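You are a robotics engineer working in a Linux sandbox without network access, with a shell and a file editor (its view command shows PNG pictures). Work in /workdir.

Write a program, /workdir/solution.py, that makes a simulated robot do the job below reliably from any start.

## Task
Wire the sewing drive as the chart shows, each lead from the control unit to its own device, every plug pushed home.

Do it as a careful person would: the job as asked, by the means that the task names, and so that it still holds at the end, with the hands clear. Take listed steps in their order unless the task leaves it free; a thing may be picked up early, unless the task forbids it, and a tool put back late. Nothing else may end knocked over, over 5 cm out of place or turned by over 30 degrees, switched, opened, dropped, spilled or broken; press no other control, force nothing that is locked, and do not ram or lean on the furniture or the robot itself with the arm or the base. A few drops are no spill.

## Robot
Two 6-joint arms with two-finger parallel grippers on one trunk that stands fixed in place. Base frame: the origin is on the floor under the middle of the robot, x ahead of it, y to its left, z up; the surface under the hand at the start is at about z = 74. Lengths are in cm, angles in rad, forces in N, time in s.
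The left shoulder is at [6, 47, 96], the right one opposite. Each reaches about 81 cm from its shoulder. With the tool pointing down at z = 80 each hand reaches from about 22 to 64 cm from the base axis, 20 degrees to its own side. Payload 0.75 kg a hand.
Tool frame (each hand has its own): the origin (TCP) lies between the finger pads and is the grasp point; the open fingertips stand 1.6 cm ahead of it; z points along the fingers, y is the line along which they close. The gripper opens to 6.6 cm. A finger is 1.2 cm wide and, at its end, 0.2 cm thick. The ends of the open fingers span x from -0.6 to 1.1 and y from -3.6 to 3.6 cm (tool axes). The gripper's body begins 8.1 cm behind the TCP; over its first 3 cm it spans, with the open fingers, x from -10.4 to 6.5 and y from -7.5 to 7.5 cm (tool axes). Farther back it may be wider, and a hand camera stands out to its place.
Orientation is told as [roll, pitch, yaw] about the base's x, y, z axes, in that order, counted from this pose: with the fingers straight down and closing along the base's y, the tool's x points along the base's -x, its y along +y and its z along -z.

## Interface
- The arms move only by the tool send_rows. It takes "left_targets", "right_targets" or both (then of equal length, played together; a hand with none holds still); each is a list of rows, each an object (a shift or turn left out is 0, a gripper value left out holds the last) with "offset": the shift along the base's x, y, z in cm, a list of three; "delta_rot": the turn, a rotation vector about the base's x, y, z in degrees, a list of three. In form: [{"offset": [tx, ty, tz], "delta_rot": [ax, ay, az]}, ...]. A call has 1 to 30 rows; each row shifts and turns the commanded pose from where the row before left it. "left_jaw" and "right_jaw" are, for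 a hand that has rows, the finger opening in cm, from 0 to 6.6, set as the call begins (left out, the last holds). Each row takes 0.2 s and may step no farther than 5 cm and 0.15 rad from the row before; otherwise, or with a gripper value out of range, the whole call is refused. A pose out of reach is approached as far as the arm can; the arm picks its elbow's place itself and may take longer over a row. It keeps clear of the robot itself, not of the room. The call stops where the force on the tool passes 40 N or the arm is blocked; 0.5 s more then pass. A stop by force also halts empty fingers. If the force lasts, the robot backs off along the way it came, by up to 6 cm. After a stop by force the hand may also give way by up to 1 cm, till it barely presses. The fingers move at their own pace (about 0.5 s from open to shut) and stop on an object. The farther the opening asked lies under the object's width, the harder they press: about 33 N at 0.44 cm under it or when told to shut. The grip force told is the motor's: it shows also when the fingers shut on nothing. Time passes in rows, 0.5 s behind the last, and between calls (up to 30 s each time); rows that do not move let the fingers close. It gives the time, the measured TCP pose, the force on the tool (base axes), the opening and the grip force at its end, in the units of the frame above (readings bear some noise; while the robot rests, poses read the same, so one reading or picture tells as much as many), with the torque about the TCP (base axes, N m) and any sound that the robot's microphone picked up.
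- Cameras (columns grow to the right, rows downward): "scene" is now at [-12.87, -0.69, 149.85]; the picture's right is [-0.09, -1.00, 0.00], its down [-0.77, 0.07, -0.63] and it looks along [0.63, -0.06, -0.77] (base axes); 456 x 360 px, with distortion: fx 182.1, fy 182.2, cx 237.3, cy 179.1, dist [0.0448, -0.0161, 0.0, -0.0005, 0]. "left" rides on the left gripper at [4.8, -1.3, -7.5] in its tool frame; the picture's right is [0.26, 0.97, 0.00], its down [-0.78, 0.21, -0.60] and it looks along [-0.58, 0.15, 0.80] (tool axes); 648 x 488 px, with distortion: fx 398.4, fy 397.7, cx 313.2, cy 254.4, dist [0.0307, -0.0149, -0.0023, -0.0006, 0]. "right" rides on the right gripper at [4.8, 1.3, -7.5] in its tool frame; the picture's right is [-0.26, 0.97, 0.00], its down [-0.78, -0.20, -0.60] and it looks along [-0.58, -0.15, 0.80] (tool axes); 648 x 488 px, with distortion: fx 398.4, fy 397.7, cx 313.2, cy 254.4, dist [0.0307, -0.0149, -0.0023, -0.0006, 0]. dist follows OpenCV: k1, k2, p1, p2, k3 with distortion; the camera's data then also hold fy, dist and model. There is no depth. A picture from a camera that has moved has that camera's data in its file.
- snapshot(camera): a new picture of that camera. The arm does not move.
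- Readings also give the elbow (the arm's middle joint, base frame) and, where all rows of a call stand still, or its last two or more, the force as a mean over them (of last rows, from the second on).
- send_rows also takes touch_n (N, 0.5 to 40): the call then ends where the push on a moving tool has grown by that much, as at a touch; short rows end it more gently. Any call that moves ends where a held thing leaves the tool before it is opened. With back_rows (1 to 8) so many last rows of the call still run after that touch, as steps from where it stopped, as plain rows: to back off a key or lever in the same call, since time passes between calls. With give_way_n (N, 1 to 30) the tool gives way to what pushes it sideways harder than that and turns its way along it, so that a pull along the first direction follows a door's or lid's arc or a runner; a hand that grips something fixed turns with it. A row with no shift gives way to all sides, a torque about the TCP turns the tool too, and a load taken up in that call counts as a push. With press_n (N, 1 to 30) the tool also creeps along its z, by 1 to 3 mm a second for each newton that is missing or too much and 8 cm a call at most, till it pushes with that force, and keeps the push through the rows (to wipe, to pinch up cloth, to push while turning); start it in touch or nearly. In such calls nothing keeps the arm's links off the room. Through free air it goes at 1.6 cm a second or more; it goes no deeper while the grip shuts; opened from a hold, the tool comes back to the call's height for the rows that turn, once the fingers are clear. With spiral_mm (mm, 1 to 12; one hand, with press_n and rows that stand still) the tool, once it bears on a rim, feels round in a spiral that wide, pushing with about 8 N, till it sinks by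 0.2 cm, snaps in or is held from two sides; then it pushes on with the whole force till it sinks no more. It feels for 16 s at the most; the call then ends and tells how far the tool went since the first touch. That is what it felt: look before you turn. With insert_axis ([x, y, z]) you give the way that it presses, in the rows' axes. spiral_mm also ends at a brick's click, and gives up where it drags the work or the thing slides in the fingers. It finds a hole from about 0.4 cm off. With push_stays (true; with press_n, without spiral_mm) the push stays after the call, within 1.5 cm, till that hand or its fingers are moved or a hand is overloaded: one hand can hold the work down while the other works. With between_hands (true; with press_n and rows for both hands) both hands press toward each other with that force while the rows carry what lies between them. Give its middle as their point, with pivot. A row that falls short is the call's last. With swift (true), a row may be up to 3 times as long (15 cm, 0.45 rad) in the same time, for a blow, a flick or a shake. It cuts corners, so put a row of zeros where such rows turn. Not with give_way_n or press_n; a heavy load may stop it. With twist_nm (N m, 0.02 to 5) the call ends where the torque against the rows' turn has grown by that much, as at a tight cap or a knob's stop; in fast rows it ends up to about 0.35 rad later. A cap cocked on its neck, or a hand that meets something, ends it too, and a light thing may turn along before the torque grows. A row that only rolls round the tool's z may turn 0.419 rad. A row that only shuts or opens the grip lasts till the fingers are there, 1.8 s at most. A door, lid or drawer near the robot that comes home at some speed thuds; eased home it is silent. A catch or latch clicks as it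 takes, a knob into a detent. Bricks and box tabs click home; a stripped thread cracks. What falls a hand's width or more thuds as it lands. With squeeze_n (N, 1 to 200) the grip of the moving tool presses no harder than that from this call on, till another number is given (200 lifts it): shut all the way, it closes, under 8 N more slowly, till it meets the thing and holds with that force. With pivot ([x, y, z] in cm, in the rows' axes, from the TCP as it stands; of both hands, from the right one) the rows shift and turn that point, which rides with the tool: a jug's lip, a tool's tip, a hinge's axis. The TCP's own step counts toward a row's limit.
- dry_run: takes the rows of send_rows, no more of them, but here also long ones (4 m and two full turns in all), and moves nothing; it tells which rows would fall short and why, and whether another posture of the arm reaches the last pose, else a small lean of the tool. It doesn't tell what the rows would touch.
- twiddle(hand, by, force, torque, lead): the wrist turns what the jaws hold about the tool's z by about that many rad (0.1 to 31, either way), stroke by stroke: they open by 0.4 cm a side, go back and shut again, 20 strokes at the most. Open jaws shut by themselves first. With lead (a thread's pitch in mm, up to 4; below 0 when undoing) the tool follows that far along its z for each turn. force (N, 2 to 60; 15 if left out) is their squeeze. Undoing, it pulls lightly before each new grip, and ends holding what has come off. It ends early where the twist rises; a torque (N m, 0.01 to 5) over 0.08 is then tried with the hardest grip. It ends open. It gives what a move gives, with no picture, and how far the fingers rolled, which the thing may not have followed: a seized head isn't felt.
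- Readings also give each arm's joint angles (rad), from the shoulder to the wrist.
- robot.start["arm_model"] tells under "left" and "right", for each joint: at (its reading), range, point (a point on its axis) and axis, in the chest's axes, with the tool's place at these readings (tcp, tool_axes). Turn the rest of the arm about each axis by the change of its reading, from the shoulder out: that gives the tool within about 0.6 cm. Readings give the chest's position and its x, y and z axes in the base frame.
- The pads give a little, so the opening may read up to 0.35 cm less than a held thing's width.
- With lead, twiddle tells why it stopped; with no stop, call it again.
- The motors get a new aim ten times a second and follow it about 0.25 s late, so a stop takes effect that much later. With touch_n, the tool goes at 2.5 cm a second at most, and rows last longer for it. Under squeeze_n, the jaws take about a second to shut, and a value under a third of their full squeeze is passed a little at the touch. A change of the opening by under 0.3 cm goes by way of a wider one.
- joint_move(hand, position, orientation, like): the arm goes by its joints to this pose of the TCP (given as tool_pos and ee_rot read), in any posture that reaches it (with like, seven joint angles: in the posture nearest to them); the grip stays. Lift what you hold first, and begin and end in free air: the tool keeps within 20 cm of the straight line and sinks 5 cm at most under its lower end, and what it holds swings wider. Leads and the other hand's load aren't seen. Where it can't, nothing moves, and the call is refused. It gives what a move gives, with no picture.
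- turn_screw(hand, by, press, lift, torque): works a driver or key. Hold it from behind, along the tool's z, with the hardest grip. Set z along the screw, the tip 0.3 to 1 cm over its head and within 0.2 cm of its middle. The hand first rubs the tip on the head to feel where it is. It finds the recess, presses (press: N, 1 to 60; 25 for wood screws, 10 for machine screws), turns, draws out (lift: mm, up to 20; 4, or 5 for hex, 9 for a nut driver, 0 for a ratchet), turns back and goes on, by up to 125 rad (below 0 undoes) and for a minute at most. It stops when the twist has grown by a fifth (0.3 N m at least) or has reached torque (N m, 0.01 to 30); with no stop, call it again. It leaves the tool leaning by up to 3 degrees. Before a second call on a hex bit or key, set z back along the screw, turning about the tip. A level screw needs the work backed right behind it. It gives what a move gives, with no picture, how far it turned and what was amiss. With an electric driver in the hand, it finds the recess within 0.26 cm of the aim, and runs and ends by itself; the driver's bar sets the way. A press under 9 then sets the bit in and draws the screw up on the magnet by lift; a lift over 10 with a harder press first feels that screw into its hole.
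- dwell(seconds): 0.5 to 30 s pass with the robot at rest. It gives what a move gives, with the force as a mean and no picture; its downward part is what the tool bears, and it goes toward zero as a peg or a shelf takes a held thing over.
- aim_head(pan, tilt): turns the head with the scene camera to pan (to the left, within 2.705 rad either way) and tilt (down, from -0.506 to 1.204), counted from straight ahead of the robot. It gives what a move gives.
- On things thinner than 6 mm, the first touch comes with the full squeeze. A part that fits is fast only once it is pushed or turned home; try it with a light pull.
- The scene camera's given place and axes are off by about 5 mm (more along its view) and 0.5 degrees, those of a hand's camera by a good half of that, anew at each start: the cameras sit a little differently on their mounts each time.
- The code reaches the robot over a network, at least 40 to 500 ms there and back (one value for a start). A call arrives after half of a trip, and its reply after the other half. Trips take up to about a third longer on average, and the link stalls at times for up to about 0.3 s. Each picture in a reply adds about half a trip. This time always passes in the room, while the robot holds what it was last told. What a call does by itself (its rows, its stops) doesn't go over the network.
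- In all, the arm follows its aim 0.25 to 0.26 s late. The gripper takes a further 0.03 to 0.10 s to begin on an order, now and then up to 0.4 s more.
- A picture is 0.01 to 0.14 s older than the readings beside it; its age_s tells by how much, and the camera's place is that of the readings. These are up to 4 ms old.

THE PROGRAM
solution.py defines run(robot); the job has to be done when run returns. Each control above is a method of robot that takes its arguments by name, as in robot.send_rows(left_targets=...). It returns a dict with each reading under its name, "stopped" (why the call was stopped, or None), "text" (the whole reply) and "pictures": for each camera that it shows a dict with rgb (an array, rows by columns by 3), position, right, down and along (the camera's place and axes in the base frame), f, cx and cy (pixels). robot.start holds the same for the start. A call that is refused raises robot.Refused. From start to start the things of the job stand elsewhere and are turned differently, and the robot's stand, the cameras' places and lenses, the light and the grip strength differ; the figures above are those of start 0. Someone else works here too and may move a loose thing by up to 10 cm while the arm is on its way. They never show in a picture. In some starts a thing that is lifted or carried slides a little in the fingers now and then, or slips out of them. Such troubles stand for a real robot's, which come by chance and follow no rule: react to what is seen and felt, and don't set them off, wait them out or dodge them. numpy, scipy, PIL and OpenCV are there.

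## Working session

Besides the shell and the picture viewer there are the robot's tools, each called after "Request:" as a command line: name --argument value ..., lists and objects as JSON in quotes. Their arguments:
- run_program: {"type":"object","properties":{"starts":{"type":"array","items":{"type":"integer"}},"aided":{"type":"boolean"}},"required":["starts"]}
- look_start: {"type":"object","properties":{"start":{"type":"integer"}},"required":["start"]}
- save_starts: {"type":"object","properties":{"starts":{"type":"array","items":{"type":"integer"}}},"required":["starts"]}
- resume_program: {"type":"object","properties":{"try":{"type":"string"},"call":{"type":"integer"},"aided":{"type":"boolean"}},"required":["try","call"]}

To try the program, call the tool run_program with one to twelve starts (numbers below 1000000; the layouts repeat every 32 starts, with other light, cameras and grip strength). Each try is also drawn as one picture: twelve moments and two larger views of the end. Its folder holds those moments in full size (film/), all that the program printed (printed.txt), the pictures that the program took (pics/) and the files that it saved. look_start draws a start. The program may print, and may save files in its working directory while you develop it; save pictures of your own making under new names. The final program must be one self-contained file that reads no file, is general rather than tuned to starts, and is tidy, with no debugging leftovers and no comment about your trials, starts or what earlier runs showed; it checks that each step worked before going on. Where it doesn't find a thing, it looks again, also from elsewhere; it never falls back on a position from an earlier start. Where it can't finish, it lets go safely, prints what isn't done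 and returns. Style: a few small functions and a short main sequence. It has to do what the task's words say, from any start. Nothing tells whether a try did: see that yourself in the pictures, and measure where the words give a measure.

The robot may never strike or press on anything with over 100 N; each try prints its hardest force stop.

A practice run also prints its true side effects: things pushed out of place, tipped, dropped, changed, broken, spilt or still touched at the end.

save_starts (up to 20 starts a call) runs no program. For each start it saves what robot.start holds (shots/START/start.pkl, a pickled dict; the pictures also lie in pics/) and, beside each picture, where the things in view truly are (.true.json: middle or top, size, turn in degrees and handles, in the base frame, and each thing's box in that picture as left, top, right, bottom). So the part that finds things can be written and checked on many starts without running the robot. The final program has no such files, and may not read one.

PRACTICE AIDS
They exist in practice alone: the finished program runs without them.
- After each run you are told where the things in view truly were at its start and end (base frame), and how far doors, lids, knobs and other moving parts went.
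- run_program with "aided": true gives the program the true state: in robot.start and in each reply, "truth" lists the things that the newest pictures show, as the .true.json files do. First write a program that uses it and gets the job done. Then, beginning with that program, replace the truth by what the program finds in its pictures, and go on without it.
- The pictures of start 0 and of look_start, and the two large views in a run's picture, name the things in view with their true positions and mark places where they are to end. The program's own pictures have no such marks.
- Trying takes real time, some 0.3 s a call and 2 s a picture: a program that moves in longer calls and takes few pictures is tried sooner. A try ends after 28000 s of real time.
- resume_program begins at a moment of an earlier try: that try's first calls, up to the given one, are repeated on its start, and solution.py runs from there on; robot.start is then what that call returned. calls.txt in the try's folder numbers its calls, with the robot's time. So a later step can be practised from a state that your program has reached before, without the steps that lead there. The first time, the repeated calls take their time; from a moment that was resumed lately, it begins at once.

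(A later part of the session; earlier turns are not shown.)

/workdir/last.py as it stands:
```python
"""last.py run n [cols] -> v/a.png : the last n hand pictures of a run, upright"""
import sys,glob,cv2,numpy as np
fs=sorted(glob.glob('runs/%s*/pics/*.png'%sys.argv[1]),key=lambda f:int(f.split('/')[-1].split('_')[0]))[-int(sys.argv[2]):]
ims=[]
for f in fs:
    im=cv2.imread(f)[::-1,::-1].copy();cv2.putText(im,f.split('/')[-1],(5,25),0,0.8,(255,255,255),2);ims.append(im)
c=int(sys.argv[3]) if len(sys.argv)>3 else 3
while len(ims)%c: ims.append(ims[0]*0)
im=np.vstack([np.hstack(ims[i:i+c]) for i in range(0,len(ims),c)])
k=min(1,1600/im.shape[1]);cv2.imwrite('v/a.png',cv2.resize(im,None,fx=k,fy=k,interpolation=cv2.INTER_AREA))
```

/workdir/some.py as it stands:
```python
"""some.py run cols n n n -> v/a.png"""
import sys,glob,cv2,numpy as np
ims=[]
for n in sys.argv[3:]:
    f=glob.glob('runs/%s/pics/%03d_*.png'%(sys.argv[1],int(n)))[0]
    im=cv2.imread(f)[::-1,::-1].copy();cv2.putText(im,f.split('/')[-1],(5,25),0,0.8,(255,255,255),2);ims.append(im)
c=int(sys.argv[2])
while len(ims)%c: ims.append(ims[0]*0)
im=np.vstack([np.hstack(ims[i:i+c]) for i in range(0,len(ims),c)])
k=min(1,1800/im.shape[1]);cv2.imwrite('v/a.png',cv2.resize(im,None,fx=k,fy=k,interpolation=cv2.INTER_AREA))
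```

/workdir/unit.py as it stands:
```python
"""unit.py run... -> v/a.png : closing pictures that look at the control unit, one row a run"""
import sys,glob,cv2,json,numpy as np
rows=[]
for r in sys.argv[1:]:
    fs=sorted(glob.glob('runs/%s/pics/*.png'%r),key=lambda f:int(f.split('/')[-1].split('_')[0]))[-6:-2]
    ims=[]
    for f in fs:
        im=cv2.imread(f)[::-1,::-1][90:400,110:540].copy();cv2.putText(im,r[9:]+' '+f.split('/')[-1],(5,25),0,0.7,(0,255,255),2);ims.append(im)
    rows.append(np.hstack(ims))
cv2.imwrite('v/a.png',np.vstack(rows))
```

View /workdir/v/a.png

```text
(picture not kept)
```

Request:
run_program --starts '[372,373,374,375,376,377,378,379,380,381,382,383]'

```text
start 372: the program ran to its end; ended at 1308 s after 655 calls; force stops 0; side effects: none; picture: runs/047_start372/film.png
truly, at the start (base frame, cm): yellow lead middle [44.1, -35.2, 74.4]; yellow plug middle [47.2, -48.9, 74.7], turned -158.0 degrees; yellow plug middle [50.7, -47.5, 74.7], turned -159.0 degrees; red lead middle [31.1, -44.5, 74.3]; red plug middle [30.8, -31.6, 74.7], turned -7.0 degrees; red plug middle [34.5, -32.0, 74.7], turned -7.0 degrees; blue lead middle [48.2, 18.5, 74.4]; blue plug middle [43.9, 6.8, 74.7], turned 172.0 degrees; blue plug middle [47.3, 4.8, 74.7], turned 167.0 degrees; green lead middle [43.9, 25.9, 74.3]; green plug middle [38.8, 39.0, 74.7], turned 14.0 degrees; green plug middle [42.6, 39.7, 74.7], turned 12.0 degrees; white lead middle [40.8, -22.8, 74.4]; white plug middle [39.6, -9.7, 74.7], turned -5.0 degrees; white plug middle [43.6, -10.3, 74.7], turned 1.0 degrees
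truly, at the end (base frame, cm): yellow lead middle [40.7, 16.2, 75.9]; yellow plug middle [52.0, 30.0, 77.2], turned 90.0 degrees; yellow plug middle [52.0, 1.4, 77.2], turned 90.0 degrees; red lead middle [44.1, 6.1, 75.5]; red plug middle [50.9, 15.5, 77.2], turned 90.0 degrees; red plug middle [50.9, -2.8, 77.2], turned -89.0 degrees; blue lead middle [42.6, -20.9, 76.2]; blue plug middle [51.0, -27.0, 77.2], turned -90.0 degrees; blue plug middle [51.1, -7.0, 77.2], turned 92.0 degrees; green lead middle [40.3, -24.4, 75.1]; green plug middle [51.9, -11.2, 77.2], turned -90.0 degrees; green plug middle [51.9, -37.5, 77.2], turned -90.0 degrees; white lead middle [42.5, -30.5, 76.4]; white plug middle [50.9, -46.5, 77.2], turned 95.0 degrees; white plug middle [51.0, -15.4, 77.2], turned -90.0 degrees
all plugs are home

start 373: the program ran to its end; ended at 1857 s after 957 calls; force stops 0; side effects: none; picture: runs/047_start373/film.png
truly, at the start (base frame, cm): yellow lead middle [37.3, -27.5, 74.3]; yellow plug middle [38.6, -41.5, 74.7], turned -162.0 degrees; yellow plug middle [42.2, -40.3, 74.7], turned -162.0 degrees; red lead middle [34.7, -39.3, 74.3]; red plug middle [29.4, -27.5, 74.7], turned 15.0 degrees; red plug middle [33.1, -26.5, 74.7], turned 15.0 degrees; blue lead middle [49.1, 26.0, 74.4]; blue plug middle [46.0, 13.7, 74.7], turned 165.0 degrees; blue plug middle [49.7, 12.8, 74.7], turned 165.0 degrees; green lead middle [42.3, 28.0, 74.3]; green plug middle [34.5, 39.5, 74.7], turned 26.0 degrees; green plug middle [37.9, 41.2, 74.7], turned 26.0 degrees; white lead middle [47.0, -14.1, 74.3]; white plug middle [44.2, -2.0, 74.7], turned 17.0 degrees; white plug middle [47.8, -0.9, 74.7], turned 17.0 degrees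; wiring chart middle [69.2, -6.3, 87.3], turned -87.0 degrees
truly, at the end (base frame, cm): yellow lead middle [40.5, 20.5, 75.9]; yellow plug middle [51.9, 35.0, 77.2], turned 91.0 degrees; yellow plug middle [51.9, 6.4, 77.2], turned 90.0 degrees; red lead middle [39.1, 12.1, 75.6]; red plug middle [50.8, 20.5, 77.2], turned 91.0 degrees; blue lead middle [39.1, -11.2, 75.5]; blue plug middle [51.1, -22.0, 77.2], turned 90.0 degrees; green lead middle [40.3, -19.0, 75.4]; green plug middle [52.0, -32.5, 77.2], turned -91.0 degrees; white lead middle [41.6, -26.0, 75.1]; white plug middle [50.9, -10.4, 77.2], turned -89.0 degrees; white plug middle [50.9, -41.5, 77.2], turned -91.0 degrees
the fingers did not close squarely on the yellow plug alone
the yellow plug sits too awkwardly in the fingers
all plugs are home

start 374: the program ran to its end; ended at 1285 s after 662 calls; force stops 0; side effects: none; picture: runs/047_start374/film.png
truly, at the start (base frame, cm): yellow lead middle [41.5, -27.1, 74.3]; yellow plug middle [37.1, -40.3, 74.7], turned 169.0 degrees; yellow plug middle [40.8, -41.0, 74.7], turned 169.0 degrees; red lead middle [23.5, -47.0, 74.3]; red plug middle [28.7, -35.2, 74.7], turned -15.0 degrees; blue lead middle [37.5, 13.6, 74.3]; blue plug middle [38.2, 0.4, 74.7], turned -168.0 degrees; blue plug middle [42.0, 1.2, 74.7], turned -168.0 degrees; green lead middle [26.8, 13.0, 74.3]; green plug middle [26.8, 27.0, 74.7], turned -8.0 degrees; green plug middle [30.5, 26.5, 74.7], turned -8.0 degrees; white lead middle [36.9, -25.4, 74.3]; white plug middle [34.3, -14.4, 74.7], turned 32.0 degrees; white plug middle [37.5, -12.4, 74.7], turned 32.0 degrees; wiring chart middle [64.9, -16.5, 87.3], turned -90.0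 degrees
truly, at the end (base frame, cm): yellow lead middle [36.9, 10.8, 75.2]; yellow plug middle [46.9, 25.0, 77.2], turned -89.0 degrees; yellow plug middle [46.9, -3.6, 77.2], turned -90.0 degrees; red lead middle [34.0, 1.0, 75.2]; red plug middle [45.9, 10.5, 77.2], turned -91.0 degrees; red plug middle [45.9, -7.8, 77.2], turned -89.0 degrees; blue lead middle [39.7, -25.8, 76.4]; blue plug middle [46.1, -32.0, 77.2], turned -90.0 degrees; blue plug middle [46.2, -12.0, 77.2], turned 90.0 degrees; green lead middle [35.9, -29.7, 76.3]; green plug middle [46.9, -16.2, 77.2], turned 90.0 degrees; green plug middle [46.9, -42.5, 77.2], turned 90.0 degrees; white lead middle [36.8, -35.2, 76.4]; white plug middle [45.8, -20.4, 77.2], turned -89.0 degrees; white plug middle [46.0, -51.5, 77.2], turned 90.0 degrees
all plugs are home

start 375: the program ran to its end; ended at 1407 s after 673 calls; force stops 0; side effects: none; picture: runs/047_start375/film.png
truly, at the start (base frame, cm): yellow lead middle [43.4, -16.9, 74.3]; yellow plug middle [36.9, -28.4, 74.7], turned 145.0 degrees; yellow plug middle [40.0, -30.6, 74.7], turned 145.0 degrees; red lead middle [28.1, -31.4, 74.3]; blue lead middle [43.0, 33.5, 74.3]; blue plug middle [37.4, 21.8, 74.7], turned 157.0 degrees; blue plug middle [40.9, 20.3, 74.7], turned 157.0 degrees; green lead middle [29.8, 27.0, 74.3]; green plug middle [29.0, 40.9, 74.7], turned -4.0 degrees; green plug middle [32.8, 40.6, 74.7], turned -4.0 degrees; white lead middle [33.8, -11.6, 74.3]; white plug middle [36.1, -3.4, 74.7], turned 27.0 degrees; white plug middle [39.5, -1.7, 74.7], turned 27.0 degrees; wiring chart middle [64.9, -6.5, 87.3], turned -90.0 degrees
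truly, at the end (base frame, cm): yellow lead middle [36.1, 19.4, 75.8]; yellow plug middle [47.0, 6.4, 77.2], turned -90.0 degrees; yellow plug middle [46.9, 35.0, 77.2], turned -89.0 degrees; red lead middle [33.8, 11.1, 75.3]; red plug middle [45.8, 20.5, 77.2], turned -90.0 degrees; red plug middle [45.9, 2.2, 77.2], turned -90.0 degrees; blue lead middle [34.0, -12.3, 75.5]; blue plug middle [46.1, -21.9, 77.2], turned -91.0 degrees; blue plug middle [46.1, -2.0, 77.2], turned -90.0 degrees; green lead middle [35.1, -19.5, 75.8]; green plug middle [46.9, -32.5, 77.2], turned 90.0 degrees; green plug middle [47.0, -6.2, 77.2], turned 90.0 degrees; white lead middle [36.6, -25.8, 75.4]; white plug middle [45.8, -10.4, 77.2], turned -89.0 degrees; white plug middle [46.0, -41.4, 77.2], turned -92.0 degrees
the white plug is not seen between the fingers as it should be
all plugs are home

start 376: the program ran to its end; ended at 1323 s after 684 calls; force stops 0; side effects: none; picture: runs/047_start376/film.png
truly, at the start (base frame, cm): yellow lead middle [34.8, -30.0, 74.3]; yellow plug middle [38.7, -43.4, 74.7], turned -156.0 degrees; yellow plug middle [42.1, -41.8, 74.7], turned -156.0 degrees; red lead middle [26.4, -31.7, 74.3]; red plug middle [28.5, -19.0, 74.7], turned -1.0 degrees; blue lead middle [44.6, 24.2, 74.3]; blue plug middle [42.5, 11.2, 74.7], turned 179.0 degrees; blue plug middle [46.3, 11.1, 74.7], turned 179.0 degrees; green lead middle [41.0, 36.2, 74.3]; green plug middle [38.8, 48.5, 74.7], turned 25.0 degrees; green plug middle [42.2, 50.2, 74.7], turned 25.0 degrees; white lead middle [36.4, -16.1, 74.3]; white plug middle [28.7, -5.6, 74.7], turned 28.0 degrees; white plug middle [32.1, -3.8, 74.7], turned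 28.0 degrees; wiring chart middle [64.9, -6.5, 87.3], turned -90.0 degrees
truly, at the end (base frame, cm): yellow lead middle [36.2, 21.1, 75.3]; yellow plug middle [46.9, 6.4, 77.2], turned 90.0 degrees; yellow plug middle [46.9, 35.0, 77.2], turned -90.0 degrees; red lead middle [34.3, 9.8, 76.6]; red plug middle [45.9, 20.5, 77.3], turned 90.0 degrees; red plug middle [45.9, 2.2, 77.2], turned -90.0 degrees; blue lead middle [37.8, -15.2, 76.5]; blue plug middle [46.1, -22.0, 77.2], turned -90.0 degrees; blue plug middle [46.1, -2.0, 77.2], turned 91.0 degrees; green lead middle [35.3, -18.3, 75.4]; green plug middle [47.0, -6.2, 77.2], turned -90.0 degrees; green plug middle [46.9, -32.5, 77.2], turned -91.0 degrees; white lead middle [37.7, -25.3, 75.7]; white plug middle [45.9, -41.5, 77.2], turned -91.0 degrees; white plug middle [46.0, -10.4, 77.2], turned 89.0 degrees
all plugs are home

start 377: the program ran to its end; ended at 1149 s after 625 calls; force stops 0; side effects: none; picture: runs/047_start377/film.png
truly, at the start (base frame, cm): yellow lead middle [47.6, -31.3, 74.3]; yellow plug middle [45.3, -45.1, 74.7], turned 179.0 degrees; yellow plug middle [49.1, -45.2, 74.7], turned 178.0 degrees; red lead middle [37.2, -38.1, 74.3]; red plug middle [29.2, -28.0, 74.7], turned 30.0 degrees; red plug middle [32.4, -26.1, 74.7], turned 30.0 degrees; blue lead middle [30.5, 21.7, 74.3]; blue plug middle [30.9, 8.5, 74.7], turned -170.0 degrees; blue plug middle [34.6, 9.2, 74.7], turned -170.0 degrees; green lead middle [45.0, 32.6, 74.3]; green plug middle [42.1, 46.3, 74.7], turned 4.0 degrees; green plug middle [45.9, 46.6, 74.7], turned 4.0 degrees; white lead middle [40.5, -10.5, 74.3]; white plug middle [33.0, 0.1, 74.7], turned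 27.0 degrees; white plug middle [36.4, 1.8, 74.7], turned 27.0 degrees; wiring chart middle [69.9, -6.5, 87.3], turned -90.0 degrees
truly, at the end (base frame, cm): yellow lead middle [41.0, 21.3, 76.6]; yellow plug middle [51.9, 6.4, 77.2], turned 90.0 degrees; yellow plug middle [51.9, 35.0, 77.2], turned -90.0 degrees; red lead middle [42.5, 13.7, 75.2]; red plug middle [50.9, 2.2, 77.2], turned -90.0 degrees; red plug middle [50.9, 20.5, 77.2], turned -90.0 degrees; blue lead middle [42.0, -14.6, 77.0]; blue plug middle [51.0, -22.0, 77.1], turned -90.0 degrees; blue plug middle [51.0, -2.0, 77.2], turned 90.0 degrees; green lead middle [40.1, -19.7, 75.4]; green plug middle [51.9, -32.5, 77.2], turned 90.0 degrees; green plug middle [51.8, -6.2, 77.2], turned 90.0 degrees; white lead middle [43.9, -26.0, 75.5]; white plug middle [50.9, -41.5, 77.2], turned -91.0 degrees; white plug middle [50.9, -10.4, 77.2], turned -90.0 degrees
all plugs are home

start 378: the program ran to its end; ended at 1215 s after 671 calls; force stops 0; side effects: none; picture: runs/047_start378/film.png
truly, at the start (base frame, cm): yellow lead middle [45.6, -13.6, 74.3]; yellow plug middle [43.2, -27.4, 74.7], turned 178.0 degrees; yellow plug middle [47.0, -27.5, 74.7], turned 178.0 degrees; red lead middle [31.8, -30.1, 74.3]; red plug middle [29.6, -17.4, 74.7], turned 2.0 degrees; red plug middle [33.4, -17.3, 74.7], turned 1.0 degrees; blue lead middle [47.9, 39.4, 74.3]; blue plug middle [41.5, 28.4, 74.7], turned 150.0 degrees; blue plug middle [44.8, 26.4, 74.7], turned 150.0 degrees; green lead middle [29.0, 40.8, 74.3]; green plug middle [30.9, 54.6, 74.7], turned -16.0 degrees; green plug middle [34.6, 53.6, 74.7], turned -16.0 degrees; white lead middle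 [28.2, 7.4, 74.3]; white plug middle [29.8, 20.3, 74.7], turned -15.0 degrees; white plug middle [33.4, 19.3, 74.7], turned -15.0 degrees; wiring chart middle [69.8, 3.0, 87.3], turned -91.0 degrees
truly, at the end (base frame, cm): yellow lead middle [40.7, 29.8, 75.8]; yellow plug middle [52.0, 16.4, 77.2], turned -90.0 degrees; yellow plug middle [51.9, 45.0, 77.2], turned 90.0 degrees; red lead middle [39.4, 20.9, 75.7]; red plug middle [50.8, 12.2, 77.2], turned 90.0 degrees; red plug middle [50.9, 30.5, 77.2], turned -90.0 degrees; blue lead middle [47.5, -6.4, 76.8]; blue plug middle [51.1, 8.0, 77.2], turned -89.0 degrees; green lead middle [41.9, -10.2, 76.6]; green plug middle [51.9, 3.8, 77.2], turned 90.0 degrees; white lead middle [41.2, -16.2, 75.8]; white plug middle [50.9, -0.4, 77.2], turned 90.0 degrees
all plugs are home

start 379: the program ran to its end; ended at 1328 s after 719 calls; force stops 0; side effects: none; picture: runs/047_start379/film.png
truly, at the start (base frame, cm): yellow lead middle [48.4, -18.3, 74.4]; yellow plug middle [42.6, -30.5, 74.7], turned 154.0 degrees; yellow plug middle [46.0, -32.2, 74.7], turned 153.0 degrees; red lead middle [34.7, -28.0, 74.3]; red plug middle [32.9, -15.2, 74.7], turned 0.0 degrees; red plug middle [36.7, -15.3, 74.7], turned 0.0 degrees; blue lead middle [49.6, 21.2, 74.4]; blue plug middle [45.5, 9.4, 74.7], turned 155.0 degrees; green lead middle [47.2, 37.3, 74.3]; green plug middle [40.5, 49.5, 74.7], turned 22.0 degrees; green plug middle [44.0, 51.0, 74.7], turned 22.0 degrees; white lead middle [44.6, -11.1, 74.3]; white plug middle [36.8, -0.7, 74.7], turned 28.0 degrees; white plug middle [40.2, 1.1, 74.7], turned 28.0 degrees; wiring chart middle [69.5, -1.3, 87.3], turned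 -89.0 degrees
truly, at the end (base frame, cm): yellow lead middle [40.6, 25.3, 75.9]; yellow plug middle [51.9, 11.4, 77.2], turned -90.0 degrees; yellow plug middle [51.9, 40.0, 77.2], turned -90.0 degrees; red lead middle [39.8, 16.7, 75.8]; red plug middle [50.9, 7.2, 77.2], turned -91.0 degrees; red plug middle [50.8, 25.5, 77.2], turned 90.0 degrees; blue lead middle [42.0, -7.7, 75.5]; blue plug middle [51.0, -16.9, 77.1], turned 90.0 degrees; blue plug middle [51.1, 3.0, 77.2], turned 90.0 degrees; green lead middle [40.4, -14.8, 76.1]; green plug middle [52.0, -1.2, 77.2], turned 90.0 degrees; green plug middle [51.9, -27.5, 77.2], turned -90.0 degrees; white lead middle [42.0, -20.9, 75.6]; white plug middle [50.9, -5.4, 77.2], turned 90.0 degrees; white plug middle [50.9, -36.4, 77.3], turned -92.0 degrees
the white plug sits too awkwardly in the fingers
all plugs are home

start 380: the program ran to its end; ended at 1226 s after 689 calls; force stops 0; side effects: none; picture: runs/047_start380/film.png
truly, at the start (base frame, cm): yellow lead middle [49.8, -28.2, 74.3]; yellow plug middle [45.4, -40.4, 74.7], turned 152.0 degrees; yellow plug middle [48.8, -42.2, 74.7], turned 152.0 degrees; red lead middle [35.9, -37.0, 74.3]; red plug middle [32.7, -24.5, 74.7], turned 6.0 degrees; red plug middle [36.5, -24.1, 74.7], turned 6.0 degrees; blue lead middle [49.9, 20.8, 74.4]; blue plug middle [46.8, 9.5, 74.7], turned 150.0 degrees; blue plug middle [50.1, 7.6, 74.7], turned 150.0 degrees; green lead middle [41.7, 28.0, 74.3]; green plug middle [32.6, 38.6, 74.7], turned 33.0 degrees; green plug middle [35.8, 40.7, 74.7], turned 33.0 degrees; white lead middle [31.6, -16.0, 74.3]; white plug middle [29.1, -4.8, 74.7], turned -4.0 degrees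; white plug middle [32.8, -5.1, 74.7], turned -4.0 degrees; wiring chart middle [69.9, -11.5, 87.3], turned -90.0 degrees
truly, at the end (base frame, cm): yellow lead middle [41.2, 16.7, 76.4]; yellow plug middle [52.0, 30.0, 77.2], turned 90.0 degrees; yellow plug middle [52.0, 1.4, 77.2], turned -91.0 degrees; red lead middle [38.9, 6.4, 75.5]; red plug middle [50.9, 15.5, 77.2], turned -90.0 degrees; red plug middle [50.9, -2.8, 77.2], turned -91.0 degrees; blue lead middle [39.2, -15.9, 75.7]; blue plug middle [51.1, -7.0, 77.2], turned 91.0 degrees; blue plug middle [51.1, -27.0, 77.2], turned 90.0 degrees; green lead middle [40.9, -25.3, 76.8]; green plug middle [52.0, -11.2, 77.2], turned 90.0 degrees; green plug middle [52.0, -37.5, 77.2], turned 91.0 degrees; white lead middle [42.3, -32.3, 76.1]; white plug middle [51.0, -46.5, 77.2], turned 89.0 degrees; white plug middle [50.8, -15.4, 77.2], turned -91.0 degrees
all plugs are home

start 381: the program ran to its end; ended at 1133 s after 677 calls; force stops 0; side effects: none; picture: runs/047_start381/film.png
truly, at the start (base frame, cm): yellow lead middle [43.5, -8.4, 74.3]; yellow plug middle [38.5, -21.5, 74.7], turned 167.0 degrees; yellow plug middle [42.2, -22.3, 74.7], turned 167.0 degrees; red lead middle [36.5, -23.4, 74.3]; red plug middle [31.3, -12.3, 74.7], turned 31.0 degrees; red plug middle [34.6, -10.4, 74.7], turned 30.0 degrees; blue lead middle [37.7, 36.6, 74.3]; blue plug middle [36.3, 23.5, 74.7], turned -178.0 degrees; blue plug middle [40.1, 23.7, 74.7], turned -178.0 degrees; green lead middle [44.8, 39.6, 74.3]; green plug middle [39.9, 52.7, 74.7], turned 13.0 degrees; green plug middle [43.7, 53.5, 74.7], turned 13.0 degrees; white lead middle [34.7, 2.5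, 74.3]; white plug middle [36.2, 15.3, 74.7], turned -15.0 degrees; white plug middle [39.9, 14.3, 74.7], turned -15.0 degrees; wiring chart middle [69.9, 3.5, 87.3], turned -90.0 degrees
truly, at the end (base frame, cm): yellow lead middle [42.1, 31.6, 76.9]; yellow plug middle [51.9, 16.4, 77.2], turned 90.0 degrees; yellow plug middle [52.0, 45.0, 77.2], turned 62.0 degrees; red lead middle [39.2, 22.6, 75.3]; red plug middle [50.9, 30.5, 77.1], turned -90.0 degrees; red plug middle [50.9, 12.2, 77.2], turned -90.0 degrees; blue lead middle [43.9, 1.4, 76.0]; blue plug middle [51.0, -11.9, 77.2], turned 89.0 degrees; blue plug middle [51.1, 8.0, 77.2], turned -90.0 degrees; green lead middle [45.2, -9.5, 75.7]; green plug middle [52.0, -22.5, 77.2], turned -90.0 degrees; green plug middle [51.9, 3.8, 77.2], turned -90.0 degrees; white lead middle [41.4, -15.9, 75.3]; white plug middle [51.0, -0.4, 77.2], turned -89.0 degrees; white plug middle [50.9, -31.5, 77.3], turned -90.0 degrees
the fingers did not close squarely on the green plug alone
all plugs are home

start 382: the program ran to its end; ended at 1223 s after 643 calls; force stops 0; side effects: none; picture: runs/047_start382/film.png
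truly, at the start (base frame, cm): yellow lead middle [46.6, -8.8, 74.3]; yellow plug middle [43.7, -22.4, 74.7], turned 176.0 degrees; yellow plug middle [47.5, -22.7, 74.7], turned 176.0 degrees; red lead middle [38.1, -25.0, 74.3]; red plug middle [31.0, -14.3, 74.7], turned 25.0 degrees; red plug middle [34.4, -12.6, 74.7], turned 25.0 degrees; blue lead middle [44.2, 30.0, 74.3]; blue plug middle [42.8, 16.9, 74.7], turned -178.0 degrees; blue plug middle [46.6, 17.0, 74.7], turned -178.0 degrees; green lead middle [30.5, 39.2, 74.3]; green plug middle [30.4, 53.1, 74.7], turned -8.0 degrees; green plug middle [34.2, 52.6, 74.7], turned -8.0 degrees; white lead middle [37.1, 3.7, 74.3]; white plug middle [29.3, 14.0, 74.7], turned 29.0 degrees; white plug middle [32.6, 15.8, 74.7], turned 29.0 degrees; wiring chart middle [69.9, 3.5, 87.3], turned -90.0 degrees
truly, at the end (base frame, cm): yellow lead middle [46.6, 30.3, 76.5]; yellow plug middle [51.9, 16.4, 77.2], turned 90.0 degrees; yellow plug middle [52.0, 45.0, 77.2], turned 115.0 degrees; red lead middle [40.0, 19.3, 77.4]; red plug middle [50.9, 30.5, 77.3], turned 90.0 degrees; red plug middle [50.9, 12.2, 77.2], turned -91.0 degrees; blue lead middle [47.9, -3.2, 76.2]; blue plug middle [51.1, 8.0, 77.2], turned -89.0 degrees; blue plug middle [51.1, -12.0, 77.2], turned -90.0 degrees; green lead middle [41.8, -9.4, 76.4]; green plug middle [51.9, -22.5, 77.2], turned -90.0 degrees; green plug middle [51.9, 3.8, 77.2], turned -90.0 degrees; white lead middle [41.3, -15.8, 75.3]; white plug middle [50.9, -0.4, 77.2], turned -89.0 degrees; white plug middle [50.9, -31.4, 77.2], turned -92.0 degrees
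all plugs are home

start 383: the program ran to its end; ended at 2925 s after 1356 calls; force stops 0; side effects: none; picture: runs/047_start383/film.png
truly, at the start (base frame, cm): yellow lead middle [36.4, -16.7, 74.4]; yellow plug middle [41.7, -29.5, 74.7], turned -151.0 degrees; yellow plug middle [45.0, -27.7, 74.7], turned -149.0 degrees; red lead middle [33.0, -13.0, 74.4]; red plug middle [39.7, -2.1, 74.7], turned -42.0 degrees; red plug middle [42.7, -4.5, 74.7], turned -40.0 degrees; blue lead middle [31.5, 39.2, 74.3]; blue plug middle [34.4, 26.4, 74.7], turned -162.0 degrees; blue plug middle [37.8, 27.6, 74.7], turned -160.0 degrees; green lead middle [24.6, 40.9, 74.4]; green plug middle [28.4, 53.9, 74.7], turned -28.0 degrees; green plug middle [31.9, 53.0, 74.7], turned -17.0 degrees; white lead middle [27.0, 3.9, 74.3]; white plug middle [31.2, 16.2, 74.7], turned -27.0 degrees; white plug middle [34.6, 14.4, 74.7], turned -28.0 degrees; wiring chart middle [64.9, 3.5, 87.3], turned -90.0 degrees
truly, at the end (base frame, cm): yellow lead middle [35.7, 30.5, 76.4]; yellow plug middle [47.0, 16.4, 77.2], turned -21.0 degrees; yellow plug middle [46.9, 45.0, 77.2], turned -90.0 degrees; red lead middle [36.1, 21.7, 77.4]; red plug middle [45.8, 30.5, 77.2], turned -90.0 degrees; red plug middle [45.8, 12.2, 77.2], turned 90.0 degrees; blue lead middle [44.4, -0.8, 77.4]; blue plug middle [46.1, 8.0, 77.3], turned -90.0 degrees; blue plug middle [46.0, -12.0, 77.2], turned 90.0 degrees; green lead middle [35.1, -9.4, 75.5]; green plug middle [47.0, -22.5, 77.2], turned 90.0 degrees; green plug middle [46.9, 3.8, 77.2], turned 91.0 degrees; white lead middle [36.2, -16.1, 75.6]; white plug middle [45.8, -0.5, 77.3], turned -88.0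 degrees; white plug middle [45.9, -31.5, 77.2], turned -89.0 degrees
the right arm fell short: out of reach
all plugs are home
```

```bash
cd /workdir && cmp solution.py final_v14.py && echo same && python last.py 047_start378 9 3 && cp v/a.png v/c378.png && python unit.py 047_start373 && cp v/a.png v/c373.png; ls runs/047_start383/pics/*.png | sed 's/.*\///; s/.png//; s/_left/L/; s/_right/R/' | sort -n | tr '\n' ' '
```

```text
same
000L 000R 000_scene 004L 007L 009L 012L 014L 017L 021R 023R 026R 028R 031R 033R 036R 038R 041R 046L 048L 052L 078L 080L 083L 087L 110L 112L 116R 118R 122R 147L 151R 153R 155R 157R 161L 164L 180L 183L 201L 204R 209L 218L 221L 241L 243L 245L 247L 251L 272R 276L 281R 283R 288L 291L 302R 304R 318R 321R 342R 344R 346R 350L 354R 356R 359R 372R 378L 382R 387L 390L 404L 407L 409L 415R 421R 430R 442R 445R 466R 470L 472L 475R 478L 480L 482L 485R 489R 495R 504R 516R 519R 540R 543L 545L 548R 553R 555R 557R 561R 573R 578L 581R 585L 599R 601R 605L 608R 611R 617R 626R 638R 641R 662R 666L 668L 672R 676R 678R 680R 688R 690R 693L 698R 700R 702R 705R 711R 720R 732R 735R 757R 760L 762L 765R 769R 771R 773R 778R 791R 795L 798R 802L 816R 818R 822L 826R 829R 835R 842R 851R 854R 874R 876R 878R 880R 882R 885L 890R 893R 899L 912L 915L 927L 929L 932L 946R 951L 955R 958R 964R 976R 984R 987R 1010R 1012R 1014R 1016R 1021L 1029L 1032L 1054L 1057R 1060L 1065R 1086L 1089R 1092L 1096L 1111L 1114L 1144L 1146L 1149L 1156L 1159L 1186L 1188L 1191R 1194L 1198L 1218R 1221L 1226R 1241R 1244R 1277R 1279R 1282R 1289R 1292R 1323R 1325R 1327R 1330R 1346R 1349R 1372R 1375R 1378R 1385R 1388R 1407R 1409R 1411R 1413R 1415R 1420L 1422L 1424L 1426L 
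```

View /workdir/v/c373.png

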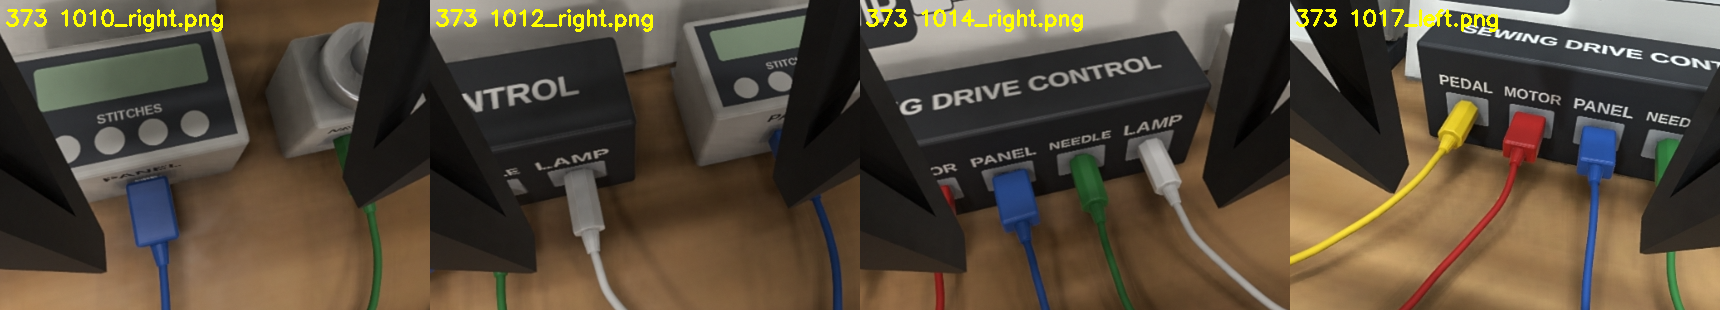

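View /workdir/v/c378.png

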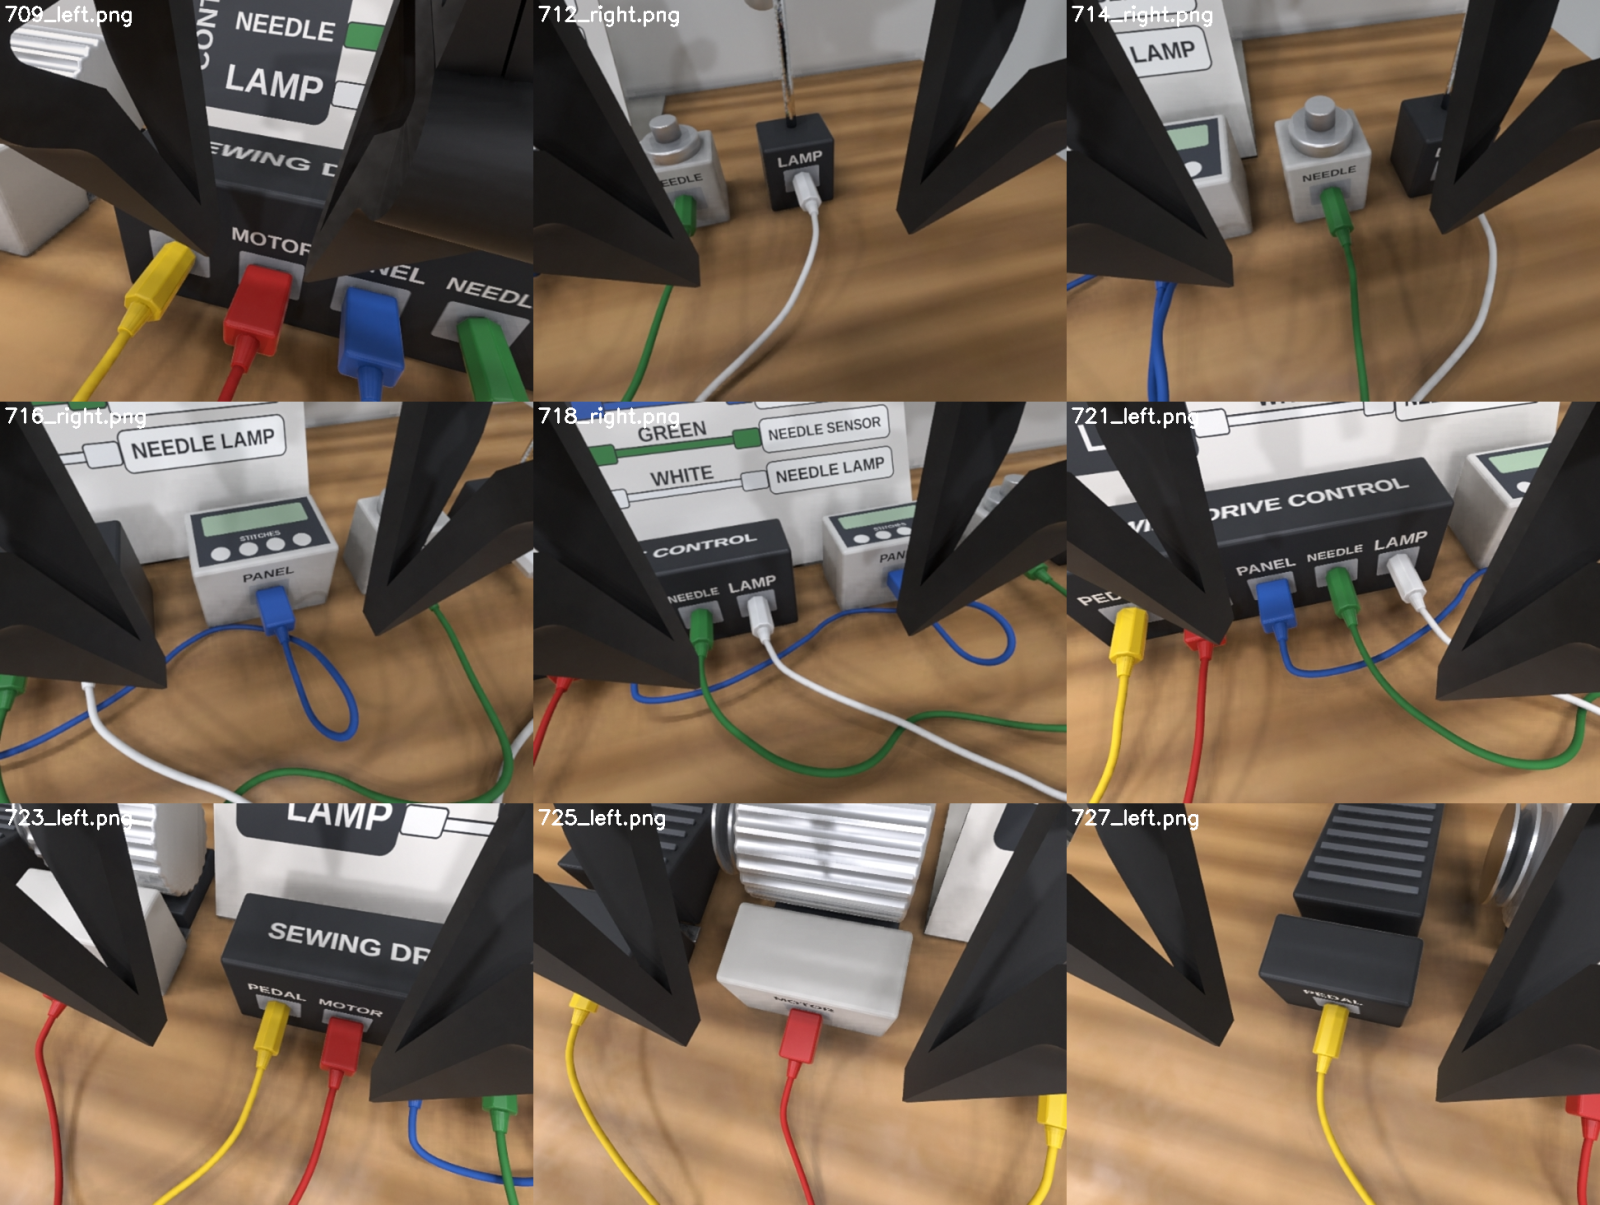

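View /workdir/runs/047_start383/film.png

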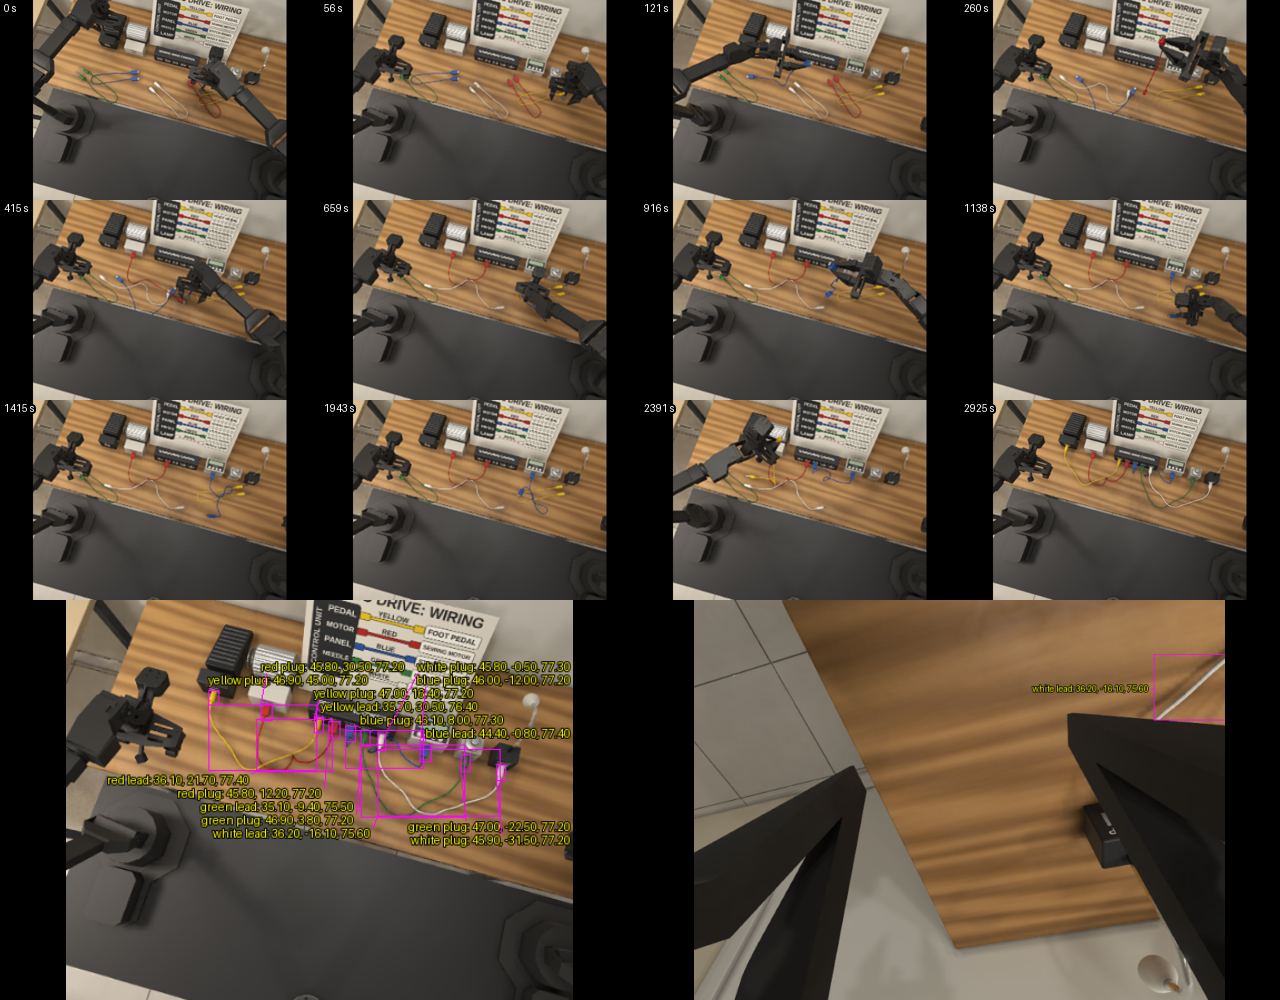

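```bash
cd /workdir && python some.py 047_start383 5 344 356 359 372 378 382 407 409 415 470 475 485 489 543 555 561 573 581 599 608 666 676 688 700 760 771 778 791 816 826
```

```text
(no output)
```

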